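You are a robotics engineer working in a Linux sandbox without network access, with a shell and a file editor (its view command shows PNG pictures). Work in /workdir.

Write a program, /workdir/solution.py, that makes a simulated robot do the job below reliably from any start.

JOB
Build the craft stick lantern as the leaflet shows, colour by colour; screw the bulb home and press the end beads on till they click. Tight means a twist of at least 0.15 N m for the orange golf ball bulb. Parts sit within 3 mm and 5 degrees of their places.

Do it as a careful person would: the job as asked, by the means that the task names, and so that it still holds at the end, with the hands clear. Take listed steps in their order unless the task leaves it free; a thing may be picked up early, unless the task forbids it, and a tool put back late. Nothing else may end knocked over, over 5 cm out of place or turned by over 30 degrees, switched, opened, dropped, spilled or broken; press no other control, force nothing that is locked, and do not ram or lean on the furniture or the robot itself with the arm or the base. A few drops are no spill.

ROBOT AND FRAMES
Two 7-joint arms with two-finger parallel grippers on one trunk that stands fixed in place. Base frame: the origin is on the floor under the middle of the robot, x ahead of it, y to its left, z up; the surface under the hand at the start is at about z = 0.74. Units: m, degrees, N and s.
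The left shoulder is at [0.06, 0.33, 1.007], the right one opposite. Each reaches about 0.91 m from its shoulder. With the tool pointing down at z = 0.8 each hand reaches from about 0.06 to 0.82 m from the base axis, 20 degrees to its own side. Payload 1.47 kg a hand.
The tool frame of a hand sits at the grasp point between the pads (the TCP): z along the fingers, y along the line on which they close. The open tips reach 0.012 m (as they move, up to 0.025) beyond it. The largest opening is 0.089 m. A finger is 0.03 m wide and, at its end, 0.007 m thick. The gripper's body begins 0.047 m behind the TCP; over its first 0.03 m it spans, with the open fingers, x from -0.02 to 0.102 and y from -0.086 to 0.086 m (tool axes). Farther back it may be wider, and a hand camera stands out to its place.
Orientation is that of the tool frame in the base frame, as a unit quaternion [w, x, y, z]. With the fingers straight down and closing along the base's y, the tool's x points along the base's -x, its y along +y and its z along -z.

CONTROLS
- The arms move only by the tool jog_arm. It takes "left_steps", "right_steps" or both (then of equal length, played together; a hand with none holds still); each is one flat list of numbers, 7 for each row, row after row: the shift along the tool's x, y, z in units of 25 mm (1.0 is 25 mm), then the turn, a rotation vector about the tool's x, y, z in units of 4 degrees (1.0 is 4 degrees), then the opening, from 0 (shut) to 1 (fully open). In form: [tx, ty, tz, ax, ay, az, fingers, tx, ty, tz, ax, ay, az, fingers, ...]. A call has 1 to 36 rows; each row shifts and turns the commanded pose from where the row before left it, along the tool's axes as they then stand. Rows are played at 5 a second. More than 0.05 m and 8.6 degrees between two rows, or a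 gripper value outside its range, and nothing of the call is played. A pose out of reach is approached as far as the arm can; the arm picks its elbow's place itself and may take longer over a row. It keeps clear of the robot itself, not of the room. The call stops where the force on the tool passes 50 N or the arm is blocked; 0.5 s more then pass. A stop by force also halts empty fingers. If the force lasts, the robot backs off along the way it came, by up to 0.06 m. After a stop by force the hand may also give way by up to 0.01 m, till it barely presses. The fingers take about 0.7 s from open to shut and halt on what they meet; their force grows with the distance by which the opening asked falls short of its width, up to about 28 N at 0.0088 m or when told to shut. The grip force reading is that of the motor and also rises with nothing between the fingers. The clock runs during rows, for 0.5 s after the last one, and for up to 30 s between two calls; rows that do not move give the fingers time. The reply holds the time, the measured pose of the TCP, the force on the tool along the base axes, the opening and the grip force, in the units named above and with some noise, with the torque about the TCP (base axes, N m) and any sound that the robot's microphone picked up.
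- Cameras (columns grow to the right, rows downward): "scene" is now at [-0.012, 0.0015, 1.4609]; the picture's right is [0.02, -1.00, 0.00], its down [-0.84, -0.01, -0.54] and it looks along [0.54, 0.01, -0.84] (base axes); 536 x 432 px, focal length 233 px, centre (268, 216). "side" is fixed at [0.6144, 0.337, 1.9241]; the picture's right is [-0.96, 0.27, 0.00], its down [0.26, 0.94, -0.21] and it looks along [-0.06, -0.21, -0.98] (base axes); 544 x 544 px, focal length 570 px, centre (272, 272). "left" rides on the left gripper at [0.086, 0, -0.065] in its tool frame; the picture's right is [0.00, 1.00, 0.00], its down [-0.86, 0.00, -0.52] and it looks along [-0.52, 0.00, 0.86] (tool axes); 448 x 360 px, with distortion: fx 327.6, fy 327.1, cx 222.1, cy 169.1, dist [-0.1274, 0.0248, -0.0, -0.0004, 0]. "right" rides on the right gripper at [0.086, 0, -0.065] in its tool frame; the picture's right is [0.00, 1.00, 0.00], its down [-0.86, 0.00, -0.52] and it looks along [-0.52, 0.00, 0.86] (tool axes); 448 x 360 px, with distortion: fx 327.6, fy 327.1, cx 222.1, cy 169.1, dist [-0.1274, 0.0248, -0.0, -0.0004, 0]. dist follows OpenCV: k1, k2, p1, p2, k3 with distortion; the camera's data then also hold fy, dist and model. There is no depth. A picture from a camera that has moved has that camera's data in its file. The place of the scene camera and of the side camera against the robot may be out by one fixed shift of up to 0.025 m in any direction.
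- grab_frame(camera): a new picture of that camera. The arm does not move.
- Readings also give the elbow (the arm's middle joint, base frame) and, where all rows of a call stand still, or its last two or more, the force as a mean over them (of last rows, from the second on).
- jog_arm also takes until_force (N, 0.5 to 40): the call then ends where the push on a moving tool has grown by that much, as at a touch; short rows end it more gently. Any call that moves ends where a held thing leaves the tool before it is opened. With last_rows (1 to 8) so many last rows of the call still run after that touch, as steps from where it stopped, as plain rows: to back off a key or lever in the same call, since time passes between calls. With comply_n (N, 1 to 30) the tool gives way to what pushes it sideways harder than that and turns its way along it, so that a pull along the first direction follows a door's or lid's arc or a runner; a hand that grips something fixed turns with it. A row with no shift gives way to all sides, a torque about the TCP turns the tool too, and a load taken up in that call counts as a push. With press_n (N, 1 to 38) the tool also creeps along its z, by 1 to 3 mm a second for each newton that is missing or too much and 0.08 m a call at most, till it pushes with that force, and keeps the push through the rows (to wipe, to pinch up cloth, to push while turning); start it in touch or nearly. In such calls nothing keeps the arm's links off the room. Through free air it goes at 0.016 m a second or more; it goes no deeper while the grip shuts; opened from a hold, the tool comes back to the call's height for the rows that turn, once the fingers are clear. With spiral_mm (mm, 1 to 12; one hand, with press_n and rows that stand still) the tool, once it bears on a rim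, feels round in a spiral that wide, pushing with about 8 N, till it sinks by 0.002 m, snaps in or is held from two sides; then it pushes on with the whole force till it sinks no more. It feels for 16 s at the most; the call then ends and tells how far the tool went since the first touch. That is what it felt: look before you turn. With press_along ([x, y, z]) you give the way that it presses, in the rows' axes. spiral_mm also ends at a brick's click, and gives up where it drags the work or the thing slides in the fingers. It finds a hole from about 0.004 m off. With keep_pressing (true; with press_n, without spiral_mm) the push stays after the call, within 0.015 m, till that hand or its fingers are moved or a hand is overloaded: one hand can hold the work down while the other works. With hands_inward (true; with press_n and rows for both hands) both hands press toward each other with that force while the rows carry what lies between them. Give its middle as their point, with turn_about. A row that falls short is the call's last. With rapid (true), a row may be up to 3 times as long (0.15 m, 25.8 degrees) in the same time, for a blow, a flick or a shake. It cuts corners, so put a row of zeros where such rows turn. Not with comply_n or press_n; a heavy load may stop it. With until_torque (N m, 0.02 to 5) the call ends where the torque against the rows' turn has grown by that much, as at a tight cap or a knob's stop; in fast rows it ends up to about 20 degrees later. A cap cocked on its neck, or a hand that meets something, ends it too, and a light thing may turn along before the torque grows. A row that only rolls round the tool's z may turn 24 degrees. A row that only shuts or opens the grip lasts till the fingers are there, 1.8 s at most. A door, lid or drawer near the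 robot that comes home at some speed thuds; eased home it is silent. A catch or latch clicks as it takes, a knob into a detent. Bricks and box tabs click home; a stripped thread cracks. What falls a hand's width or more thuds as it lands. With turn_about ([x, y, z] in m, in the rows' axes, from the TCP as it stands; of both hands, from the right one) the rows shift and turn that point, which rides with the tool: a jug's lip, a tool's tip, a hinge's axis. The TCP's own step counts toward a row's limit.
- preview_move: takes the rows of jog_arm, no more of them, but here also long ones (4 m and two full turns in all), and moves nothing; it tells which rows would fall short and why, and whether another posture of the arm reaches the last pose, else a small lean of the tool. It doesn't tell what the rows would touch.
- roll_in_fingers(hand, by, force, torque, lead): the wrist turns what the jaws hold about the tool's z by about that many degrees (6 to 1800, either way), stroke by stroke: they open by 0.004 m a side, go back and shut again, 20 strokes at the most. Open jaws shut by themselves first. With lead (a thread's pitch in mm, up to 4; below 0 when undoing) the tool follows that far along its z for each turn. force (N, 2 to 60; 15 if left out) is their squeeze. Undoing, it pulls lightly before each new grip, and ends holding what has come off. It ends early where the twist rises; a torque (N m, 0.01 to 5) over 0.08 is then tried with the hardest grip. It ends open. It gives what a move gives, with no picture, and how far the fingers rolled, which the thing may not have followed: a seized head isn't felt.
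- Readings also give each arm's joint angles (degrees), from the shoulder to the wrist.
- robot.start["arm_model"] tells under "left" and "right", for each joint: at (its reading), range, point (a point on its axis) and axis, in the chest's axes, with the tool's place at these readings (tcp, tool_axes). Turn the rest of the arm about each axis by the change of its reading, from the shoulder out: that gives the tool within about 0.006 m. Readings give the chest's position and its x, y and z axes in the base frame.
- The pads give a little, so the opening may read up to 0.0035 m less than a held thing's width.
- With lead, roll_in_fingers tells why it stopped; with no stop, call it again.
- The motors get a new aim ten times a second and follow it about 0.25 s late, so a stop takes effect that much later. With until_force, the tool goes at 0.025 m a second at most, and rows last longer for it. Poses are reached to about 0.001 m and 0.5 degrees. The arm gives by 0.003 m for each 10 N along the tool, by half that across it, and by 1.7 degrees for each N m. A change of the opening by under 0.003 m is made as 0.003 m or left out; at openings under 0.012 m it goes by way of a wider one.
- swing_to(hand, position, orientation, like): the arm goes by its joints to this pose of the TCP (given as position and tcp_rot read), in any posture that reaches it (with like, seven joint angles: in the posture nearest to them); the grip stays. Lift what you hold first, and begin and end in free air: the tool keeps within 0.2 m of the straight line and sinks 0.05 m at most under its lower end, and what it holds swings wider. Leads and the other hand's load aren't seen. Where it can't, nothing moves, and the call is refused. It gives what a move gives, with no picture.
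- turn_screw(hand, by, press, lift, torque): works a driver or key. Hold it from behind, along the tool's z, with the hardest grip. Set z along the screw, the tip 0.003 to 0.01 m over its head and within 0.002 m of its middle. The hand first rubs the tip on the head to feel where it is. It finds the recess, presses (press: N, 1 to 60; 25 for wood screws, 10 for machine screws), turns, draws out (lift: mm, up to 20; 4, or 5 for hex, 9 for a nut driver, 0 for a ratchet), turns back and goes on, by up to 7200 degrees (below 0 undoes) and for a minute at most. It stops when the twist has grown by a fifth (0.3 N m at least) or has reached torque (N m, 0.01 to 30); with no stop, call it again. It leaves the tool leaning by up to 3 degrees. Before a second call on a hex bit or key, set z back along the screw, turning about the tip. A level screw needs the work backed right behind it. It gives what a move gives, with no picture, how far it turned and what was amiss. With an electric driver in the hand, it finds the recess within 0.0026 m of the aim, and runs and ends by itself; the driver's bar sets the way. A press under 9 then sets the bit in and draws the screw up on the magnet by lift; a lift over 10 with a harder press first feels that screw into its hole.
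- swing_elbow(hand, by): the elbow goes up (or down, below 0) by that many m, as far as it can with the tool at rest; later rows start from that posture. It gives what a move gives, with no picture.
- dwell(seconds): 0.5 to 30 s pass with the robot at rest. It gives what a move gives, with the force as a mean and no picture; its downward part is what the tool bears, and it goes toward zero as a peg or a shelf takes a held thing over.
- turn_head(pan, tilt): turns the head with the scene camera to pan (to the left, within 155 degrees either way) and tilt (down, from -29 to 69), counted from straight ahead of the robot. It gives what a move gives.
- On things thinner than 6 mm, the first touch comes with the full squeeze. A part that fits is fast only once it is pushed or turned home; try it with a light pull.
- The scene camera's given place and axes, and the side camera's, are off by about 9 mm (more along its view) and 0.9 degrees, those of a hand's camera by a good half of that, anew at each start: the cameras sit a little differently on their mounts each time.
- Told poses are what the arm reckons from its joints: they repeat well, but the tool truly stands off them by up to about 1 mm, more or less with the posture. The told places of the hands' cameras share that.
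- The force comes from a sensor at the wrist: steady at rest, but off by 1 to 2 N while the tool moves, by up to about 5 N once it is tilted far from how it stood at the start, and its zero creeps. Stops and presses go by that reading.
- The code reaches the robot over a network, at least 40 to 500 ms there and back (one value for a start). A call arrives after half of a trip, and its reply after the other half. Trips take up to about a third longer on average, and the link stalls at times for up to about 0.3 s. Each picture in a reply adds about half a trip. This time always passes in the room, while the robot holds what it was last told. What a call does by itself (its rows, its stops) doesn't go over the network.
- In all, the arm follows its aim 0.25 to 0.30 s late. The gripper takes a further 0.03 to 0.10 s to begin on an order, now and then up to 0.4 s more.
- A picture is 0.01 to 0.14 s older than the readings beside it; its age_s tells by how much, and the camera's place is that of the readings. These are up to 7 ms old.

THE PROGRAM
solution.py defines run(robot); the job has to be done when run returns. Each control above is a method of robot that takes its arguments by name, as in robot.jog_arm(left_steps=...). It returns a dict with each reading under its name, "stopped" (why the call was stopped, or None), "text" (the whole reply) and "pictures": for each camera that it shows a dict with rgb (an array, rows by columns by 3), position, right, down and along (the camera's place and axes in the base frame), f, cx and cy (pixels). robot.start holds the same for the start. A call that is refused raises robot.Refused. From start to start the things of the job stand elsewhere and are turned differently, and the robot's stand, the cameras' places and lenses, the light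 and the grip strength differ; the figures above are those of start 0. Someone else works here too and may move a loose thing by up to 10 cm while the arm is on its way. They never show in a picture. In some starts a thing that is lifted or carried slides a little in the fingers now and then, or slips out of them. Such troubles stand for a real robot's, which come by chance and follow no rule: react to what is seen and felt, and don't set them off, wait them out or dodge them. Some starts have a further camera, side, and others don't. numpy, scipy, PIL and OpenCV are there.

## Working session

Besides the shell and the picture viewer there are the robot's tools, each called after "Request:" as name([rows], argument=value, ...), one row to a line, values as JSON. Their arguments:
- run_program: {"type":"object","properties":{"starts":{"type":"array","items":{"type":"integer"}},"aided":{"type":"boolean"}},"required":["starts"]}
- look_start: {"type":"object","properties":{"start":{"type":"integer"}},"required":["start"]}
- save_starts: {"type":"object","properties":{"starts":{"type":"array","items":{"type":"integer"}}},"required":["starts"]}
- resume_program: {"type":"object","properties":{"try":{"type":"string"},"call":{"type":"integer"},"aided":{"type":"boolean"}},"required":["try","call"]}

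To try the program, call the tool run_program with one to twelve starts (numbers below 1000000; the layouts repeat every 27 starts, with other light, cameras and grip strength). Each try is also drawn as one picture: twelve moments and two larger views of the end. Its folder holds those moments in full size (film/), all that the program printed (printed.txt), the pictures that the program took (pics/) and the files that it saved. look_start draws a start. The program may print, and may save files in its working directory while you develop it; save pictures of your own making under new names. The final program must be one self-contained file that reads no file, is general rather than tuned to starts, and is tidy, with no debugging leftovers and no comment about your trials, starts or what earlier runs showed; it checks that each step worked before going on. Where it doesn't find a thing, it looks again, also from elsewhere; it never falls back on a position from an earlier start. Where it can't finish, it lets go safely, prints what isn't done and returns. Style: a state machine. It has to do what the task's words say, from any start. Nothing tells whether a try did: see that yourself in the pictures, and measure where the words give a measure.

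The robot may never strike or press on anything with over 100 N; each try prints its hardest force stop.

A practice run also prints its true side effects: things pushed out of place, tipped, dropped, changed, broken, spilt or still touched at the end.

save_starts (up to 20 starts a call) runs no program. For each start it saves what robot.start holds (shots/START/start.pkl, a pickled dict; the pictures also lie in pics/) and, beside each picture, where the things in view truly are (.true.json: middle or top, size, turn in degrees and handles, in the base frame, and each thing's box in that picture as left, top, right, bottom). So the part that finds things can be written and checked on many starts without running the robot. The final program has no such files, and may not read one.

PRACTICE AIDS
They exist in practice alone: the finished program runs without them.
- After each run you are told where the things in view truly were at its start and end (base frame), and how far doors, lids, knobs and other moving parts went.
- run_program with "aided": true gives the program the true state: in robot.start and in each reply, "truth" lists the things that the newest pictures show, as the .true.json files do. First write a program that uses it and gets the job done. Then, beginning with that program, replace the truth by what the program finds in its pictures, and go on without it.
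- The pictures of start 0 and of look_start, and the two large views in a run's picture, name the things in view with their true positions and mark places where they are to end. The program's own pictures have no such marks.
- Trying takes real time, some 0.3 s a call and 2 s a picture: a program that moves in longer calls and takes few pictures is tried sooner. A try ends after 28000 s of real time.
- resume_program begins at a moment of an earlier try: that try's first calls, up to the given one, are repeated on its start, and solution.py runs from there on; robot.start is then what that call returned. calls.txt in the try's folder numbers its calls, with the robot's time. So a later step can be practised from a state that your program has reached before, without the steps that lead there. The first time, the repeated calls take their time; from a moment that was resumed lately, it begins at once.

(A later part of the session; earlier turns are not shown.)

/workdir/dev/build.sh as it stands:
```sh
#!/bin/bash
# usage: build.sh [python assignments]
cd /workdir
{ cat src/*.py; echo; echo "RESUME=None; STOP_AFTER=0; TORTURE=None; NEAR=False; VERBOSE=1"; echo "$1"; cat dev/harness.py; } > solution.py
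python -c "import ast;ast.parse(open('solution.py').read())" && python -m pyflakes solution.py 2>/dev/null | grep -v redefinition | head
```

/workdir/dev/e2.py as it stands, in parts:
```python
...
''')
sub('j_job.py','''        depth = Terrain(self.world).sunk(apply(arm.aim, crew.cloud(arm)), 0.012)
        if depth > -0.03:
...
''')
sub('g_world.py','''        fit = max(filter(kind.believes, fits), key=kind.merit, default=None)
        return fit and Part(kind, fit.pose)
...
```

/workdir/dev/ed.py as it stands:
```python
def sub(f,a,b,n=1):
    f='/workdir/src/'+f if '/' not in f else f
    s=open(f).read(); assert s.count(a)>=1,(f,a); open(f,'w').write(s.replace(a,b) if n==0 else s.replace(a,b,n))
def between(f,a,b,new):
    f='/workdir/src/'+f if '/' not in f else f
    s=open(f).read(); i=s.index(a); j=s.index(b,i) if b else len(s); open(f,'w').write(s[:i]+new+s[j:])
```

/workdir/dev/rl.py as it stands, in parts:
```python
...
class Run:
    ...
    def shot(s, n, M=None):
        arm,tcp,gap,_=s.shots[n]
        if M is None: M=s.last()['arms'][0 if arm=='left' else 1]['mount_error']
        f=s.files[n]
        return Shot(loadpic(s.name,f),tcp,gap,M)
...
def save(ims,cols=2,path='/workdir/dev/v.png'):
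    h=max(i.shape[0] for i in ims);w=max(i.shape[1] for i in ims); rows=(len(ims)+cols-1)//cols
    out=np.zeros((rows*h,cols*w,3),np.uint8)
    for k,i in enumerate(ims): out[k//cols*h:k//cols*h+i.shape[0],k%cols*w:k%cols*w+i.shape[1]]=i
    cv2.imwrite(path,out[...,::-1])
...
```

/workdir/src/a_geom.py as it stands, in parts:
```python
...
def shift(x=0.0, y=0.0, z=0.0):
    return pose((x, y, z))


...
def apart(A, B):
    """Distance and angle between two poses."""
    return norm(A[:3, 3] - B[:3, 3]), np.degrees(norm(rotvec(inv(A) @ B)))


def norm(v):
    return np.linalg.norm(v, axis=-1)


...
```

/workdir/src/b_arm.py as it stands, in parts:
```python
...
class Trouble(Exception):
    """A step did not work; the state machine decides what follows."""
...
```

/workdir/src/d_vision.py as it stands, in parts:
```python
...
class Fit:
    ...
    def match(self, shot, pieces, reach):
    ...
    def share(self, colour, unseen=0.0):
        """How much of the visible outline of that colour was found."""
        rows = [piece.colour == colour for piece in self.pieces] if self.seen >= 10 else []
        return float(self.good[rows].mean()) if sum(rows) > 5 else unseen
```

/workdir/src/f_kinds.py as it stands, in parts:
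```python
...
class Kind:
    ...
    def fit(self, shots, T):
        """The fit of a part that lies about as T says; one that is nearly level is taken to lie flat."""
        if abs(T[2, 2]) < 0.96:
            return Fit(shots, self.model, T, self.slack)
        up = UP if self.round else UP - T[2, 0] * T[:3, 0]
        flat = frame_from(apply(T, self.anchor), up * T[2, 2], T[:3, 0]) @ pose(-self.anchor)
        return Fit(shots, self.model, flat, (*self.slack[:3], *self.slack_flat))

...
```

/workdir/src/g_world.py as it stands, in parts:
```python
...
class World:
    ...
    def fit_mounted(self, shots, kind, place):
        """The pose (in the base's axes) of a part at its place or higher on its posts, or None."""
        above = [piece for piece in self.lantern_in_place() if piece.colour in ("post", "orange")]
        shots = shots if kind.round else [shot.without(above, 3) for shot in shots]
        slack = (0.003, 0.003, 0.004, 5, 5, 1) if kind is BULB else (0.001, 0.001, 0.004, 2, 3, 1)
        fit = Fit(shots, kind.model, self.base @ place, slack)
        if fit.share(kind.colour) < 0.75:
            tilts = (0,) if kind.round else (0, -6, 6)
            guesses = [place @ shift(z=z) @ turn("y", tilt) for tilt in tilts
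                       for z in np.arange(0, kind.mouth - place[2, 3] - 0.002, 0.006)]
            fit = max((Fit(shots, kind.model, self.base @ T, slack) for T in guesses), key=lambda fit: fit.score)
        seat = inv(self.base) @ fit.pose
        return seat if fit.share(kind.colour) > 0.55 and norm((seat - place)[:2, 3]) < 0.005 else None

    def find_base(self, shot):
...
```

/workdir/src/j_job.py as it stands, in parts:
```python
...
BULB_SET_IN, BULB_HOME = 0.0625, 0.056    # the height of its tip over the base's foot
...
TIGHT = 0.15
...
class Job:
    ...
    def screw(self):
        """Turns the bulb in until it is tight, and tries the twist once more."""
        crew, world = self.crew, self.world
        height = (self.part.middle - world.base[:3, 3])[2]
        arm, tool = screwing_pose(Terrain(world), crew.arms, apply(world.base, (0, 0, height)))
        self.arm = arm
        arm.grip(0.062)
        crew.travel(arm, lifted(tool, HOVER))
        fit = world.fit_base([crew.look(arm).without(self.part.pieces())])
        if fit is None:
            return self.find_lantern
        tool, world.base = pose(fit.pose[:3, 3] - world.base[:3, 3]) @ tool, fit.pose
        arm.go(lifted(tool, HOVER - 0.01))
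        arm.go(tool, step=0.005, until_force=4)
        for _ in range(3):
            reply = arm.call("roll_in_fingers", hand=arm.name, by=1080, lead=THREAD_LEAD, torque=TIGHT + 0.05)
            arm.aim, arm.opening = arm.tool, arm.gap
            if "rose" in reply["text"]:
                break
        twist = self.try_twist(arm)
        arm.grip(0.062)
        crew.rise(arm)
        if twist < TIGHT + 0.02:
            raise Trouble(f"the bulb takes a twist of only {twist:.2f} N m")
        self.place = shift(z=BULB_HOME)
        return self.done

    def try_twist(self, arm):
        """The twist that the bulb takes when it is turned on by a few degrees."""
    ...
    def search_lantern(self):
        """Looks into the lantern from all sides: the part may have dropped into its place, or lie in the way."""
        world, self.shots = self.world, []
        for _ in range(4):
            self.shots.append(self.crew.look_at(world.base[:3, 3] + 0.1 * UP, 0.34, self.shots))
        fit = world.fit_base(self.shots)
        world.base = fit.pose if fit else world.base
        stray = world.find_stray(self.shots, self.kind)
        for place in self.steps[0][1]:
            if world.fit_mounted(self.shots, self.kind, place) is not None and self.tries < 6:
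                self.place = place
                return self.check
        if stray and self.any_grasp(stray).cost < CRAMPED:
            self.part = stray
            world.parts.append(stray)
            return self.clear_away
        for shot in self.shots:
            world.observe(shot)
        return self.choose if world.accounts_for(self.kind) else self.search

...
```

Request:
resume_program(try="026_start67", call=115)

```text
start 67: the program ran to its end; ended at 643 s after 165 calls; force stops 0; side effects: none; picture: runs/027_start67/film.png
truly, at the start (base frame, m): lantern base middle [0.498, 0.098, 0.813], turned 27.0 degrees; green slat middle [0.602, 0.463, 0.756], turned -87.0 degrees; green slat middle [0.504, -0.189, 0.756], turned 76.0 degrees; yellow slat middle [0.516, 0.458, 0.756], turned -87.0 degrees; yellow slat middle [0.747, 0.419, 0.756], turned 106.0 degrees; red slat middle [0.642, -0.14, 0.756], turned -90.0 degrees; red slat middle [0.645, 0.465, 0.756], turned -87.0 degrees; green slat middle [0.555, -0.14, 0.756], turned -90.0 degrees; green slat middle [0.559, 0.46, 0.756], turned -87.0 degrees; yellow slat middle [0.495, 0.308, 0.748], turned -31.0 degrees; yellow slat middle [0.685, -0.14, 0.756], turned -90.0 degrees; red slat middle [0.688, 0.468, 0.756], turned -87.0 degrees; red slat middle [0.598, -0.14, 0.756], turned -90.0 degrees; handle frame middle [0.787, 0.198, 0.769], turned -67.0 degrees; orange golf ball bulb middle [0.582, -0.272, 0.767], turned 55.0 degrees; blue end bead middle [0.728, -0.085, 0.757], turned 90.0 degrees
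truly, at the end (base frame, m): lantern base middle [0.498, 0.098, 0.813], turned 24.0 degrees; green slat middle [0.602, 0.463, 0.756], turned -87.0 degrees; green slat middle [0.504, -0.189, 0.756], turned 76.0 degrees; yellow slat middle [0.516, 0.458, 0.756], turned -87.0 degrees; yellow slat middle [0.747, 0.419, 0.756], turned 106.0 degrees; red slat middle [0.642, -0.14, 0.756], turned -90.0 degrees; red slat middle [0.645, 0.465, 0.756], turned -87.0 degrees; green slat middle [0.555, -0.14, 0.756], turned -90.0 degrees; green slat middle [0.559, 0.46, 0.756], turned -87.0 degrees; yellow slat middle [0.495, 0.308, 0.748], turned -31.0 degrees; yellow slat middle [0.685, -0.14, 0.756], turned -90.0 degrees; red slat middle [0.688, 0.468, 0.756], turned -87.0 degrees; red slat middle [0.598, -0.14, 0.756], turned -90.0 degrees; handle frame middle [0.787, 0.198, 0.769], turned -67.0 degrees; orange golf ball bulb middle [0.498, 0.098, 0.833], turned 27.0 degrees; blue end bead middle [0.728, -0.085, 0.757], turned 90.0 degrees
[129] search_lantern bulb
check: the bulb is not in its place
[161] search_lantern bulb
screw: the bulb takes a twist of only 0.00 N m
check: the bulb is not in its place
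[229] set_down bulb
calls 280 time 643.1 built 1
```

```bash
cd /workdir/dev; grep -E "^(==|!!|  s|  t|  held|  pick)|STOP|roll" ../runs/027_start67/trace.txt | cut -c1-230 | head -70
```

```text
== recover bulb call 115 t 0 tries 1
== take_stock bulb call 116 t 242.3 tries 1
== search_lantern bulb call 116 t 242.3 tries 1
  stray [-28.8  39.3  92.7] ypr [-37.1  84.5  17.1]
  seat [ -0.6  -0.3 -14.5] ypr [0.  0.7 0.4]
== check bulb call 129 t 260.9 tries 1
  seat False
  seat False
  seat False
!! check the bulb is not in its place
== recover bulb call 144 t 287.2 tries 2
== take_stock bulb call 147 t 289.9 tries 2
== search_lantern bulb call 147 t 289.9 tries 2
  stray [-28.5  39.6  91.7] ypr [-76.6  82.9 -21.6]
  seat [  1.3   0.3 -15.9] ypr [-0.  -0.5  2.7]
== check bulb call 161 t 311.6 tries 2
  seat [ 2.8  0.7 -4.9] ypr [0.  8.  0.4]
== screw bulb call 163 t 314.5 tries 2
171 roll_ by=1080 lead=3.6 torqu=0.2 t=392.2 r p[0.4975, 0.0991, 0.8632] z[-0.  0. -1.] F[0.0, 0.1, -0.1] T[-0.02, 0.0, 0.01] g 0.0 J[35 34 12 88 -8 59  5] STOP the grip shut on nothing | fingers rolled: 900.0 | strokes: 5
172 roll_ by=1080 lead=3.6 torqu=0.2 t=394.6 r p[0.4975, 0.0991, 0.8632] z[-0.  0. -1.] F[-0.3, -0.1, 0.1] T[0.0, -0.04, 0.01] g 0.0 J[35 34 12 88 -8 59  5] STOP the jaws are shut, and hold nothing | fingers rolled: 0.0 | strokes:
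173 roll_ by=1080 lead=3.6 torqu=0.2 t=396.9 r p[0.4975, 0.0991, 0.8632] z[-0.  0. -1.] F[-0.2, 0.1, 0.0] T[-0.02, -0.02, 0.01] g 0.0 J[35 34 12 88 -8 59  5] STOP the jaws are shut, and hold nothing | fingers rolled: 0.0 | strokes
  twist 0.0
!! screw the bulb takes a twist of only 0.00 N m
== recover bulb call 182 t 409.7 tries 3
== take_stock bulb call 183 t 410.8 tries 3
== check bulb call 183 t 410.8 tries 3
  seat False
  seat False
  seat False
!! check the bulb is not in its place
== recover bulb call 197 t 433.9 tries 4
== take_stock bulb call 200 t 436.6 tries 4
== choose bulb call 200 t 436.6 tries 4
== inspect bulb call 200 t 436.6 tries 4
== pick bulb call 211 t 458.9 tries 4
  pickplan [0.659 0.181 0.763] 9.4 left False [-0.04 -0.02 -1.  ]
  held [51.5  1.  15.2] ypr [-177.9   88.3    1.1] world [706.2 201.2 811. ] ypr [ 22.1 -89.    0.6] rel [   0.1 -232.3   70.1] ypr [-92.2 -89.   -1.5]
== route bulb call 224 t 486.4 tries 4
== set_down bulb call 224 t 486.4 tries 4
227 jog_a left_=10 until=3 t=502.3 l p[0.3846, -0.1317, 0.7804] z[-0.14  0.25 -0.96] F[-0.9, -1.1, 0.5] T[0.17, -0.11, -0.06] g 0.044 J[ 42  46  19  82 -15  71   5] STOP stopped in row 10 (left hand): the force on the tool changed
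== inspect bulb call 229 t 505.6 tries 5
== pick bulb call 239 t 521.4 tries 5
  pickplan [ 0.376 -0.132  0.762] 1.0 left True [ 0.49 -0.71 -0.51]
  held [16.2  0.2 64.5] ypr [ -0.1  17.8 179.8] world [ 405.  -173.7  800.2] ypr [-54.2 -77.3  -0.8] rel [-201.4  204.3   59.9] ypr [-170.3  -77.3   -1.1]
== route bulb call 252 t 540.5 tries 5
== mount bulb call 252 t 540.5 tries 5
  held [16.   0.8 64. ] ypr [ -0.1  16.7 179.3] world [498.1  97.4 846.5] ypr [-33.4   0.9  -0.3] rel [ -0.1   0.2 105.8] ypr [-149.8    0.9   -0.4]
  held [15.7  0.4 64.3] ypr [ -0.1  16.5 179.8] world [498.4  98.2 834.7] ypr [-33.3  -0.    0.7] rel [ 0.4 -0.3 94.3] ypr [-149.9    0.1    0.6]
  held [16.6  0.6 64.3] ypr [ -0.2  18.1 179.4] world [498.9  97.5 806.8] ypr [-33.3  -2.   -0.1] rel [-0.4 -0.3 66.4] ypr [-149.9   -1.8   -0.2]
== check bulb call 266 t 565.9 tries 5
  seat [0.8 0.2 0.2] ypr [-0.  -0.8  0.5]
== screw bulb call 268 t 567.0 tries 5
275 roll_ by=1080 lead=3.6 torqu=0.2 t=635.4 l p[0.4977, 0.0981, 0.8543] z[-0.01 -0.01 -1.  ] F[-0.7, -0.6, -0.1] T[0.1, -0.09, 0.0] g 0.0641 J[ 20  13   8 121  -2  46   3] STOP the twist at the wrist rose to the torque asked for 
  twist 0.25
== done bulb call 280 t 643.1 tries 5
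```

```bash
cd /workdir/dev; cat > t98.py <<'E'
import glob,re,numpy as np,collections
D=collections.defaultdict(list)
for f in glob.glob('/workdir/runs/02[3-6]_*/trace.txt'):
    kind=None
    for l in open(f):
        if l.startswith('== '): kind=l.split(' call')[0].split()[-1]
        m=re.match(r'  seat \[(.*?)\] ypr \[(.*?)\]',l)
        if m: D[kind].append([float(x) for x in (m[1]+' '+m[2]).split()])
for k,v in D.items():
    v=np.array(v); print(k,len(v)); print(' min',v.min(0),' max',v.max(0),' z pct',np.percentile(v[:,2],[1,5,50,95,99]))
E
python3 t98.py
```

```text
bulb 31
 min [-4.4 -0.7 -0.5 -0.1 -4.7 -1.6]  max [ 2.9  0.9  3.4 -0.   4.4  1.4]  z pct [-0.44 -0.2   0.7   1.65  2.92]
slat 360
 min [-0.6 -0.8 -1.4 -0.7 -1.4 -2.3]  max [1.  1.  9.7 0.6 4.5 2.4]  z pct [-0.7   -0.3    0.7    2.105  5.314]
frame 25
 min [-0.9 -0.7 -1.7 -0.2 -0.4 -0.5]  max [0.7 0.6 0.2 0.4 0.1 0.4]  z pct [-1.652 -1.46  -0.5    0.1    0.176]
bead 170
 min [-0.7 -0.8  0.4 -0.  -1.7 -0.9]  max [ 0.9  1.   3.7 -0.   1.2  0.9]  z pct [0.9   1.4   2.2   3.1   3.462]
```

```bash
cd /workdir/dev; cat > e3.py <<'E'
from ed import *
sub('g_world.py','''        return seat if fit.share(kind.colour) > 0.55 and norm((seat - place)[:2, 3]) < 0.005 else None
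''','''        off = (seat - place)[:3, 3]
        return seat if fit.share(kind.colour) > 0.55 and norm(off[:2]) < 0.005 and off[2] > -0.004 else None
''')
sub('j_job.py','''            if world.fit_mounted(self.shots, self.kind, place) is not None and self.tries < 6:
''','''            seat = world.fit_mounted(self.shots, self.kind, place)
            if seat is not None and (stray is None or apart(world.base @ seat, stray.pose)[0] < 0.006):
''')
sub('j_job.py','''        if twist < TIGHT + 0.02:
            raise Trouble(f"the bulb takes a twist of only {twist:.2f} N m")
        self.place = shift(z=BULB_HOME)
''','''        self.place = shift(z=BULB_HOME)
        if twist < TIGHT + 0.02:
            raise Trouble(f"the bulb takes a twist of only {twist:.2f} N m")
''')
sub('j_job.py','''            if "rose" in reply["text"]:
''','''            if "rose" in reply["text"] or arm.gap < 0.03:
''')
E
python3 e3.py; ./build.sh "NEAR=dict(bulb=0.5,slat=0.17,frame=0.5,bead=0.0)"; cp -r ../src ../bak/src_028
```

```text
(no output)
```

Request:
run_program(starts=[68,69,71,72,76,77])

```text
start 68: the program ran to its end; ended at 585 s after 276 calls; force stops 0; side effects: lantern bulb on the floor; picture: runs/028_start68/film.png
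truly, at the start (base frame, m): lantern base middle [0.554, 0.166, 0.813], turned -116.0 degrees; green slat middle [0.657, 0.456, 0.756], turned -97.0 degrees; green slat middle [0.507, -0.127, 0.752], turned -46.0 degrees; yellow slat middle [0.571, 0.466, 0.756], turned -97.0 degrees; yellow slat middle [0.776, 0.313, 0.752], turned 86.0 degrees; red slat middle [0.687, -0.132, 0.756], turned -87.0 degrees; red slat middle [0.7, 0.451, 0.756], turned -97.0 degrees; green slat middle [0.6, -0.136, 0.756], turned -87.0 degrees; green slat middle [0.614, 0.461, 0.756], turned -97.0 degrees; yellow slat middle [0.665, 0.335, 0.756], turned -7.0 degrees; yellow slat middle [0.73, -0.13, 0.756], turned -87.0 degrees; red slat middle [0.743, 0.446, 0.756], turned -97.0 degrees; red slat middle [0.643, -0.134, 0.756], turned -87.0 degrees; handle frame middle [0.904, 0.186, 0.769], turned 9.0 degrees; orange golf ball bulb middle [0.68, -0.242, 0.785], turned 93.0 degrees; blue end bead middle [0.77, -0.073, 0.757], turned 93.0 degrees
truly, at the end (base frame, m): lantern base middle [0.554, 0.166, 0.813], turned -116.0 degrees; green slat middle [0.657, 0.456, 0.756], turned -97.0 degrees; green slat middle [0.507, -0.127, 0.752], turned -46.0 degrees; yellow slat middle [0.571, 0.466, 0.756], turned -97.0 degrees; yellow slat middle [0.776, 0.313, 0.752], turned 86.0 degrees; red slat middle [0.687, -0.132, 0.756], turned -87.0 degrees; red slat middle [0.7, 0.451, 0.756], turned -97.0 degrees; green slat middle [0.6, -0.136, 0.756], turned -87.0 degrees; green slat middle [0.614, 0.461, 0.756], turned -97.0 degrees; yellow slat middle [0.665, 0.335, 0.756], turned -7.0 degrees; yellow slat middle [0.73, -0.13, 0.756], turned -87.0 degrees; red slat middle [0.743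, 0.446, 0.756], turned -97.0 degrees; red slat middle [0.643, -0.134, 0.756], turned -87.0 degrees; handle frame middle [0.904, 0.186, 0.769], turned 9.0 degrees; orange golf ball bulb middle [0.233, 0.166, 0.019], turned -98.0 degrees; blue end bead middle [0.77, -0.073, 0.757], turned 93.0 degrees
[88] DROP bulb 0 [0.012 0.019 0.179]
[106] search_lantern bulb
No bulb is to be found.
[275] search bulb
Not done: 1 x bulb.
Not done: 2 x green slat.
Not done: 2 x yellow slat.
Not done: 2 x red slat.
Not done: 2 x green slat.
Not done: 2 x yellow slat.
Not done: 2 x red slat.
Not done: 1 x handle frame.
Not done: 4 x bead.
calls 276 time 584.7 built 0

start 69: the program ran to its end; ended at 1367 s after 763 calls; force stops 0; side effects: none; picture: runs/028_start69/film.png
truly, at the start (base frame, m): lantern base middle [0.553, -0.048, 0.813], turned -41.0 degrees; green slat middle [0.626, 0.252, 0.756], turned -88.0 degrees; green slat middle [0.559, -0.359, 0.756], turned -94.0 degrees; yellow slat middle [0.513, 0.258, 0.752], turned -102.0 degrees; yellow slat middle [0.756, 0.257, 0.756], turned -88.0 degrees; red slat middle [0.642, -0.34, 0.756], turned -90.0 degrees; red slat middle [0.67, 0.254, 0.756], turned -88.0 degrees; green slat middle [0.396, -0.31, 0.748], turned 54.0 degrees; green slat middle [0.583, 0.251, 0.756], turned -88.0 degrees; yellow slat middle [0.745, 0.122, 0.752], turned 3.0 degrees; yellow slat middle [0.685, -0.34, 0.756], turned -90.0 degrees; red slat middle [0.713, 0.255, 0.756], turned -88.0 degrees; red slat middle [0.599, -0.34, 0.756], turned -90.0 degrees; handle frame middle [0.801, -0.021, 0.769], turned -133.0 degrees; orange golf ball bulb middle [0.63, -0.45, 0.785], turned 90.0 degrees; blue end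 bead middle [0.76, -0.251, 0.749], turned -75.0 degrees
truly, at the end (base frame, m): 
[86] DROP bulb 0 [0.04  0.039 0.221]
[102] search_lantern bulb
[115] clear_away bulb
[120] lay_aside bulb
[124] search bulb
pick: the green slat is not where it was
[226] find_lantern green slat
[267] DROP green slat 2 [0.02  0.021 0.17 ]
[285] search_lantern green slat
[298] clear_away green slat
[302] lay_aside green slat
[306] search green slat
[361] DROP yellow slat 3 [-0.027  0.03   0.175]
[378] search_lantern yellow slat
[391] clear_away yellow slat
[396] lay_aside yellow slat
[400] search yellow slat
[461] DROP yellow slat 4 [-0.041 -0.01   0.169]
[479] search_lantern yellow slat
[492] clear_away yellow slat
[496] lay_aside yellow slat
[500] search yellow slat
[594] DROP red slat 6 [0.047 0.001 0.185]
[642] push_down red slat
[652] push_down red slat
[662] push_down red slat
[672] push_down red slat
[682] push_down red slat
[692] push_down red slat
[702] push_down red slat
[712] push_down red slat
[722] push_down red slat
[732] push_down red slat
[742] push_down red slat
[752] push_down red slat
[762] push_down red slat
Not done: 1 x red slat.
Not done: 2 x green slat.
Not done: 2 x yellow slat.
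Not done: 2 x red slat.
Not done: 1 x handle frame.
Not done: 4 x bead.
calls 763 time 1366.7 built 6

start 71: the program ran to its end; ended at 1581 s after 874 calls; force stops 0; side effects: none; picture: runs/028_start71/film.png
truly, at the start (base frame, m): lantern base middle [0.504, 0.106, 0.813], turned 0.0 degrees; green slat middle [0.585, 0.425, 0.756], turned -94.0 degrees; green slat middle [0.406, -0.143, 0.748], turned 1.0 degrees; yellow slat middle [0.499, 0.432, 0.756], turned -94.0 degrees; yellow slat middle [0.715, 0.415, 0.756], turned -94.0 degrees; red slat middle [0.649, -0.185, 0.756], turned -90.0 degrees; red slat middle [0.629, 0.422, 0.756], turned -94.0 degrees; green slat middle [0.553, -0.256, 0.756], turned -96.0 degrees; green slat middle [0.542, 0.428, 0.756], turned -94.0 degrees; yellow slat middle [0.588, 0.286, 0.756], turned -24.0 degrees; yellow slat middle [0.692, -0.185, 0.756], turned -90.0 degrees; red slat middle [0.672, 0.418, 0.756], turned -94.0 degrees; red slat middle [0.606, -0.185, 0.756], turned -90.0 degrees; handle frame middle [0.704, 0.076, 0.773], turned -171.0 degrees; orange golf ball bulb middle [0.637, -0.295, 0.785], turned 90.0 degrees; blue end bead middle [0.736, -0.107, 0.757], turned -148.0 degrees
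truly, at the end (base frame, m): lantern base middle [0.505, 0.106, 0.813], turned -4.0 degrees; green slat middle [0.445, 0.111, 0.821], turned -94.0 degrees; green slat middle [0.501, 0.047, 0.775], turned 176.0 degrees; yellow slat middle [0.564, 0.103, 0.791], turned 86.0 degrees; yellow slat middle [0.5, 0.046, 0.836], turned -4.0 degrees; red slat middle [0.509, 0.167, 0.806], turned 176.0 degrees; red slat middle [0.445, 0.111, 0.851], turned -94.0 degrees; green slat middle [0.565, 0.102, 0.821], turned -94.0 degrees; green slat middle [0.509, 0.166, 0.775], turned 176.0 degrees; yellow slat middle [0.445, 0.11, 0.791], turned -93.0 degrees; yellow slat middle [0.509, 0.166, 0.836], turned 176.0 degrees; red slat middle [0.565, 0.103, 0.851], turned -94.0 degrees; red slat middle [0.501, 0.047, 0.806], turned -4.0 degrees; handle frame middle [0.421, 0.148, 0.816], turned -13.0 degrees; orange golf ball bulb middle [0.505, 0.106, 0.833], turned 97.0 degrees; blue end bead middle [0.736, -0.107, 0.757], turned -148.0 degrees
[88] DROP bulb 0 [ 0.025 -0.036  0.198]
[105] search_lantern bulb
[134] clear_away bulb
[139] lay_aside bulb
[143] search bulb
mount: the right hand did not get through: stopped in row 8 (right hand): the held thing left the tool; the commanded pose is now the measured one
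[688] DROP handle frame 13 [0.02  0.048 0.174]
[704] search_lantern handle frame
No handle frame is to be found.
[873] search handle frame
Not done: 1 x handle frame.
Not done: 4 x bead.
calls 874 time 1580.7 built 13

start 72: the program ran to its end; ended at 926 s after 558 calls; force stops 0; side effects: none; picture: runs/028_start72/film.png
truly, at the start (base frame, m): lantern base middle [0.529, -0.051, 0.813], turned 53.0 degrees; green slat middle [0.586, 0.31, 0.756], turned -81.0 degrees; green slat middle [0.51, -0.294, 0.756], turned -88.0 degrees; yellow slat middle [0.5, 0.296, 0.756], turned -81.0 degrees; yellow slat middle [0.748, 0.225, 0.752], turned -63.0 degrees; red slat middle [0.64, -0.289, 0.756], turned -88.0 degrees; red slat middle [0.628, 0.317, 0.756], turned -81.0 degrees; green slat middle [0.553, -0.293, 0.756], turned -88.0 degrees; green slat middle [0.543, 0.303, 0.756], turned -81.0 degrees; yellow slat middle [0.563, 0.168, 0.752], turned 37.0 degrees; yellow slat middle [0.683, -0.288, 0.756], turned -88.0 degrees; red slat middle [0.671, 0.324, 0.756], turned -81.0 degrees; red slat middle [0.596, -0.291, 0.756], turned -88.0 degrees; handle frame middle [0.846, 0.023, 0.769], turned 110.0 degrees; orange golf ball bulb middle [0.597, -0.465, 0.759], turned -94.0 degrees; blue end bead middle [0.734, -0.235, 0.757], turned 133.0 degrees
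truly, at the end (base frame, m): lantern base middle [0.528, -0.051, 0.813], turned 53.0 degrees; green slat middle [0.586, 0.31, 0.756], turned -81.0 degrees; green slat middle [0.576, -0.087, 0.776], turned -127.0 degrees; yellow slat middle [0.5, 0.296, 0.756], turned -81.0 degrees; yellow slat middle [0.748, 0.225, 0.752], turned -63.0 degrees; red slat middle [0.576, -0.087, 0.806], turned -127.0 degrees; red slat middle [0.628, 0.317, 0.756], turned -81.0 degrees; green slat middle [0.481, -0.015, 0.776], turned 53.0 degrees; green slat middle [0.471, 0.024, 0.788], turned -4.0 degrees; yellow slat middle [0.564, -0.004, 0.791], turned 143.0 degrees; yellow slat middle [0.492, -0.099, 0.791], turned 142.0 degrees; red slat middle [0.671, 0.324, 0.756], turned -81.0 degrees; red slat middle [0.48, -0.015, 0.806], turned 52.0 degrees; handle frame middle [0.846, 0.023, 0.769], turned 110.0 degrees; orange golf ball bulb middle [0.528, -0.051, 0.833], turned -49.0 degrees; blue end bead middle [0.734, -0.235, 0.757], turned 133.0 degrees
[349] DROP green slat 7 [ 0.035 -0.006  0.169]
[366] search_lantern green slat
clear_away: the fingers did not close on the green slat as they should
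[394] search_lantern green slat
[394] clear_away green slat
drag: nothing can be taken or drawn out of the way
[410] search_lantern green slat
[410] clear_away green slat
drag: nothing can be taken or drawn out of the way
[425] search_lantern green slat
[425] clear_away green slat
drag: nothing can be taken or drawn out of the way
[440] search_lantern green slat
[440] clear_away green slat
drag: nothing can be taken or drawn out of the way
[453] search_lantern green slat
[453] clear_away green slat
drag: nothing can be taken or drawn out of the way
[466] search_lantern green slat
[466] clear_away green slat
drag: nothing can be taken or drawn out of the way
[480] search_lantern green slat
[480] clear_away green slat
drag: nothing can be taken or drawn out of the way
[496] search_lantern green slat
[496] clear_away green slat
drag: nothing can be taken or drawn out of the way
[510] search_lantern green slat
[510] clear_away green slat
drag: nothing can be taken or drawn out of the way
[526] search_lantern green slat
[526] clear_away green slat
drag: nothing can be taken or drawn out of the way
[541] search_lantern green slat
[541] clear_away green slat
drag: nothing can be taken or drawn out of the way
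[557] search_lantern green slat
[557] clear_away green slat
drag: nothing can be taken or drawn out of the way
Not done: 2 x green slat.
Not done: 2 x yellow slat.
Not done: 2 x red slat.
Not done: 1 x handle frame.
Not done: 4 x bead.
calls 558 time 925.8 built 7

start 76: the program ran to its end; ended at 1761 s after 964 calls; force stops 0; side effects: none; picture: runs/028_start76/film.png
truly, at the start (base frame, m): lantern base middle [0.549, 0.056, 0.813], turned 153.0 degrees; green slat middle [0.6, 0.35, 0.756], turned -98.0 degrees; green slat middle [0.434, -0.222, 0.752], turned -3.0 degrees; yellow slat middle [0.515, 0.362, 0.756], turned -98.0 degrees; yellow slat middle [0.729, 0.333, 0.756], turned -98.0 degrees; red slat middle [0.639, -0.236, 0.756], turned -91.0 degrees; red slat middle [0.643, 0.345, 0.756], turned -98.0 degrees; green slat middle [0.553, -0.234, 0.756], turned -91.0 degrees; green slat middle [0.557, 0.356, 0.756], turned -98.0 degrees; yellow slat middle [0.606, 0.228, 0.756], turned -8.0 degrees; yellow slat middle [0.683, -0.237, 0.756], turned -91.0 degrees; red slat middle [0.686, 0.339, 0.756], turned -98.0 degrees; red slat middle [0.596, -0.235, 0.756], turned -91.0 degrees; handle frame middle [0.805, 0.083, 0.769], turned 3.0 degrees; orange golf ball bulb middle [0.552, -0.37, 0.767], turned -179.0 degrees; blue end bead middle [0.739, -0.156, 0.757], turned -167.0 degrees
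truly, at the end (base frame, m): lantern base middle [0.549, 0.056, 0.813], turned 153.0 degrees; green slat middle [0.576, 0.109, 0.821], turned 154.0 degrees; green slat middle [0.603, 0.029, 0.775], turned 63.0 degrees; yellow slat middle [0.603, 0.028, 0.836], turned -117.0 degrees; yellow slat middle [0.576, 0.109, 0.791], turned -27.0 degrees; red slat middle [0.496, 0.082, 0.806], turned 63.0 degrees; red slat middle [0.577, 0.109, 0.851], turned -26.0 degrees; green slat middle [0.495, 0.083, 0.775], turned -116.0 degrees; green slat middle [0.523, 0.002, 0.821], turned -27.0 degrees; yellow slat middle [0.522, 0.002, 0.791], turned -27.0 degrees; yellow slat middle [0.496, 0.082, 0.836], turned -116.0 degrees; red slat middle [0.522, 0.002, 0.851], turned -26.0 degrees; red slat middle [0.603, 0.029, 0.806], turned -117.0 degrees; handle frame middle [0.65, 0.069, 0.815], turned 85.0 degrees; orange golf ball bulb middle [0.549, 0.056, 0.833], turned -103.0 degrees; blue end bead middle [0.739, -0.156, 0.757], turned -167.0 degrees
[91] DROP bulb 0 [0.011 0.008 0.156]
[110] search_lantern bulb
[404] DROP green slat 7 [-0.018  0.003  0.169]
[420] search_lantern green slat
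[433] clear_away green slat
[437] lay_aside green slat
[441] search green slat
[531] DROP yellow slat 9 [ 0.077 -0.026  0.185]
[616] hand_over yellow slat
pick: the fingers meet something beside the red slat
[751] set_down handle frame
[775] DROP handle frame 13 [-0.023 -0.032  0.187]
[792] search_lantern handle frame
No handle frame is to be found.
[962] search handle frame
Not done: 1 x handle frame.
Not done: 4 x bead.
calls 964 time 1760.7 built 13

start 77: the program ran to its end; ended at 1320 s after 725 calls; force stops 0; side effects: none; picture: runs/028_start77/film.png
truly, at the start (base frame, m): lantern base middle [0.536, -0.063, 0.813], turned 104.0 degrees; green slat middle [0.599, 0.274, 0.756], turned -95.0 degrees; green slat middle [0.4, -0.363, 0.748], turned -73.0 degrees; yellow slat middle [0.513, 0.281, 0.756], turned -95.0 degrees; yellow slat middle [0.728, 0.264, 0.756], turned -95.0 degrees; red slat middle [0.642, -0.34, 0.756], turned -90.0 degrees; red slat middle [0.642, 0.271, 0.756], turned -95.0 degrees; green slat middle [0.555, -0.34, 0.756], turned -90.0 degrees; green slat middle [0.556, 0.278, 0.756], turned -95.0 degrees; yellow slat middle [0.611, 0.153, 0.756], turned -5.0 degrees; yellow slat middle [0.685, -0.34, 0.756], turned -90.0 degrees; red slat middle [0.685, 0.267, 0.756], turned -95.0 degrees; red slat middle [0.602, -0.266, 0.752], turned -90.0 degrees; handle frame middle [0.752, 0.002, 0.769], turned -69.0 degrees; orange golf ball bulb middle [0.753, -0.472, 0.764], turned -33.0 degrees; blue end bead middle [0.785, -0.268, 0.749], turned 35.0 degrees
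truly, at the end (base frame, m): lantern base middle [0.535, -0.063, 0.813], turned 101.0 degrees; green slat middle [0.524, -0.004, 0.776], turned 11.0 degrees; green slat middle [0.476, -0.075, 0.821], turned -79.0 degrees; yellow slat middle [0.476, -0.075, 0.791], turned 101.0 degrees; yellow slat middle [0.547, -0.122, 0.836], turned -169.0 degrees; red slat middle [0.642, -0.34, 0.756], turned -90.0 degrees; red slat middle [0.547, -0.122, 0.806], turned 11.0 degrees; green slat middle [0.547, -0.122, 0.776], turned -169.0 degrees; green slat middle [0.594, -0.051, 0.821], turned -79.0 degrees; yellow slat middle [0.594, -0.052, 0.791], turned 101.0 degrees; yellow slat middle [0.571, -0.054, 0.794], turned -78.0 degrees; red slat middle [0.524, -0.004, 0.806], turned -169.0 degrees; red slat middle [0.602, -0.266, 0.752], turned -90.0 degrees; handle frame middle [0.752, 0.002, 0.769], turned -69.0 degrees; orange golf ball bulb middle [0.535, -0.063, 0.833], turned 21.0 degrees; blue end bead middle [0.785, -0.268, 0.749], turned 35.0 degrees
[173] DROP green slat 2 [ 0.013 -0.028  0.169]
[193] search_lantern green slat
[205] clear_away green slat
[209] lay_aside green slat
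[213] search green slat
[271] DROP yellow slat 3 [ 0.001 -0.005  0.165]
[289] search_lantern yellow slat
[301] search yellow slat
No yellow slat is to be found.
[724] search yellow slat
Not done: 1 x yellow slat.
Not done: 2 x red slat.
Not done: 1 x handle frame.
Not done: 4 x bead.
calls 725 time 1319.4 built 10
```

```bash
cd /workdir/dev; cat ends.py; cat t61.py; for s in 69 71 72 76 77; do echo "--- $s"; grep -E "^(  stray|== search_lantern)" ../runs/028_start$s/trace.txt | cut -c1-120 | head -10; done
```

```text
from rl import *
ims=[]
for d in sorted(glob.glob(f'/workdir/runs/{sys.argv[1]}_start*')):
    f=sorted(glob.glob(d+'/film/*.png'))[-1]; im=cv2.imread(f)[...,::-1]; h,w=im.shape[:2]
    im=cv2.resize(im[int(h*.25):int(h*.68),int(w*.27):int(w*.73)],(440,332),interpolation=cv2.INTER_CUBIC).copy(); cv2.putText(im,d.split('start')[-1],(4,18),0,0.6,(255,255,255),2); ims.append(im)
save(ims,4)
import re,glob,sys,numpy as np
for f in sorted(glob.glob('/workdir/runs/%s_start*/trace.txt'%sys.argv[1])):
    L=open(f).read().split('\n'); kind=None
    for i,l in enumerate(L):
        if l.startswith('== '): kind=' '.join(l.split()[1:4]).replace(' call','')
        if 'left the tool' in l or 'not in the fingers' in l:
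            p=re.search(r' p(\[[^\]]*\])',l); print(f.split('/')[3][1:],l.split()[0],l.split()[1],kind,p and p.group(1),'thud' if 'thud' in l else '')
--- 69
== search_lantern bulb call 90 t 169.2 tries 0
  stray [39.8 40.2 28.6] ypr [-139.5    0.     0. ]
== search_lantern green slat call 271 t 504.5 tries 0
  stray [88.4 50.1 15.8] ypr [ 8.1 13.3 -0. ]
== search_lantern yellow slat call 365 t 654.7 tries 0
  stray [-27.3  51.4  55.7] ypr [  17.6    8.8 -180. ]
== search_lantern yellow slat call 466 t 838.0 tries 0
  stray [-26.7 -57.1  44.7] ypr [ -76.1   -0.2 -180. ]
--- 71
== search_lantern bulb call 92 t 194.2 tries 0
  stray None
== search_lantern handle frame call 692 t 1252.9 tries 0.5
  stray None
--- 72
== search_lantern green slat call 353 t 580.1 tries 0
  stray [ 91.2 -29.5  42.1] ypr [22.2 37.7 28.5]
== search_lantern green slat call 382 t 622.7 tries 1
  stray [ 84.8 -24.6  42.4] ypr [32.6 37.7 25.6]
== search_lantern green slat call 397 t 645.8 tries 3
  stray [ 85.  -24.4  42. ] ypr [32.7 37.7 26.6]
== search_lantern green slat call 411 t 670.3 tries 5
  stray [ 84.8 -24.4  42.2] ypr [32.7 37.8 26.2]
== search_lantern green slat call 426 t 696.8 tries 7
  stray [ 85.1 -24.7  42.1] ypr [32.8 37.8 25.1]
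--- 76
== search_lantern bulb call 95 t 201.6 tries 0
  stray None
== search_lantern green slat call 408 t 777.9 tries 0
  stray [-26.3  33.5  61.1] ypr [25.8  1.9 -0.1]
== search_lantern handle frame call 779 t 1429.6 tries 1
  stray None
--- 77
== search_lantern green slat call 178 t 371.5 tries 0
  stray [ 82.8 -27.7  15.5] ypr [27.7 13.4 -0. ]
== search_lantern yellow slat call 276 t 543.1 tries 0
  stray [  1.3 -39.9  61. ] ypr [-179.2   -0.1  152.1]
```

```bash
cd /workdir/dev; python3 t61.py '0[12][0-9]' | grep -v "^28" | awk '{print}' | tail -42; cat > t99.py <<'E'
from rl import *
ims=[]
for name,lo,hi in(('028_start69',640,665),('028_start71',692,706),('028_start72',382,396),('028_start76',779,794),('028_start77',276,291)):
    r=Run(name); ns=[n for n in sorted(r.shots) if lo<n<=hi][-4:]; print(name,ns)
    ims+=[cv2.resize(r.shot(n).rgb.astype(np.uint8),None,fx=.85,fy=.85,interpolation=cv2.INTER_AREA) for n in ns]+[np.zeros((3,3,3),np.uint8)]*(4-len(ns))
save(ims,4)
E
python3 t99.py
```

```text
20_start12 467 jog_a pick green slat [0.5417, 0.2649, 0.8203] 
20_start12 !! pick pick green slat None 
20_start12 526 swing mount yellow slat [0.5361, 0.0708, 0.8815] 
20_start12 !! mount mount yellow slat None 
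20_start12 594 swing hand_over yellow slat [0.5047, 0.1346, 0.8793] 
20_start12 !! hand_over hand_over yellow slat None 
20_start14 457 jog_a pick yellow slat [0.776, 0.3608, 0.8251] 
20_start14 !! pick pick yellow slat None 
20_start2 642 swing mount red slat [0.6022, 0.0895, 0.9119] thud
20_start2 !! mount mount red slat None 
20_start23 644 jog_a pick bead [0.7472, -0.3342, 0.8266] 
20_start23 !! pick pick bead None 
20_start6 235 jog_a pick yellow slat [0.4998, 0.3586, 0.8267] 
20_start6 !! pick pick yellow slat None 
24_start42 608 swing mount bead [0.6729, -0.1896, 0.9312] thud
24_start42 !! mount mount bead None 
24_start44 227 jog_a pick yellow slat [0.7153, 0.4204, 0.8261] 
24_start44 !! pick pick yellow slat None 
24_start46 120 jog_a pick green slat [0.5293, 0.1943, 0.8215] 
24_start46 !! pick pick green slat None 
25_start54 73 jog_a pick bulb [0.6328, -0.3667, 0.8275] 
25_start54 !! pick pick bulb None 
25_start59 648 jog_a pick handle frame [0.8351, 0.0722, 0.8499] 
25_start59 !! pick pick handle frame None 
26_start30 635 jog_a pick bead [0.7287, -0.3952, 0.8246] 
26_start30 !! pick pick bead None 
26_start38 382 jog_a mount green slat [0.5974, 0.2312, 0.8076] 
26_start38 !! mount mount green slat None 
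26_start64 225 jog_a pick yellow slat [0.5142, 0.3588, 0.8272] 
26_start64 !! pick pick yellow slat None 
028_start69 [647, 654, 657, 664]
028_start71 [695, 698, 701, 704]
028_start72 [385, 388, 391, 394]
028_start76 [782, 785, 789, 792]
028_start77 [279, 282, 286, 289]
```

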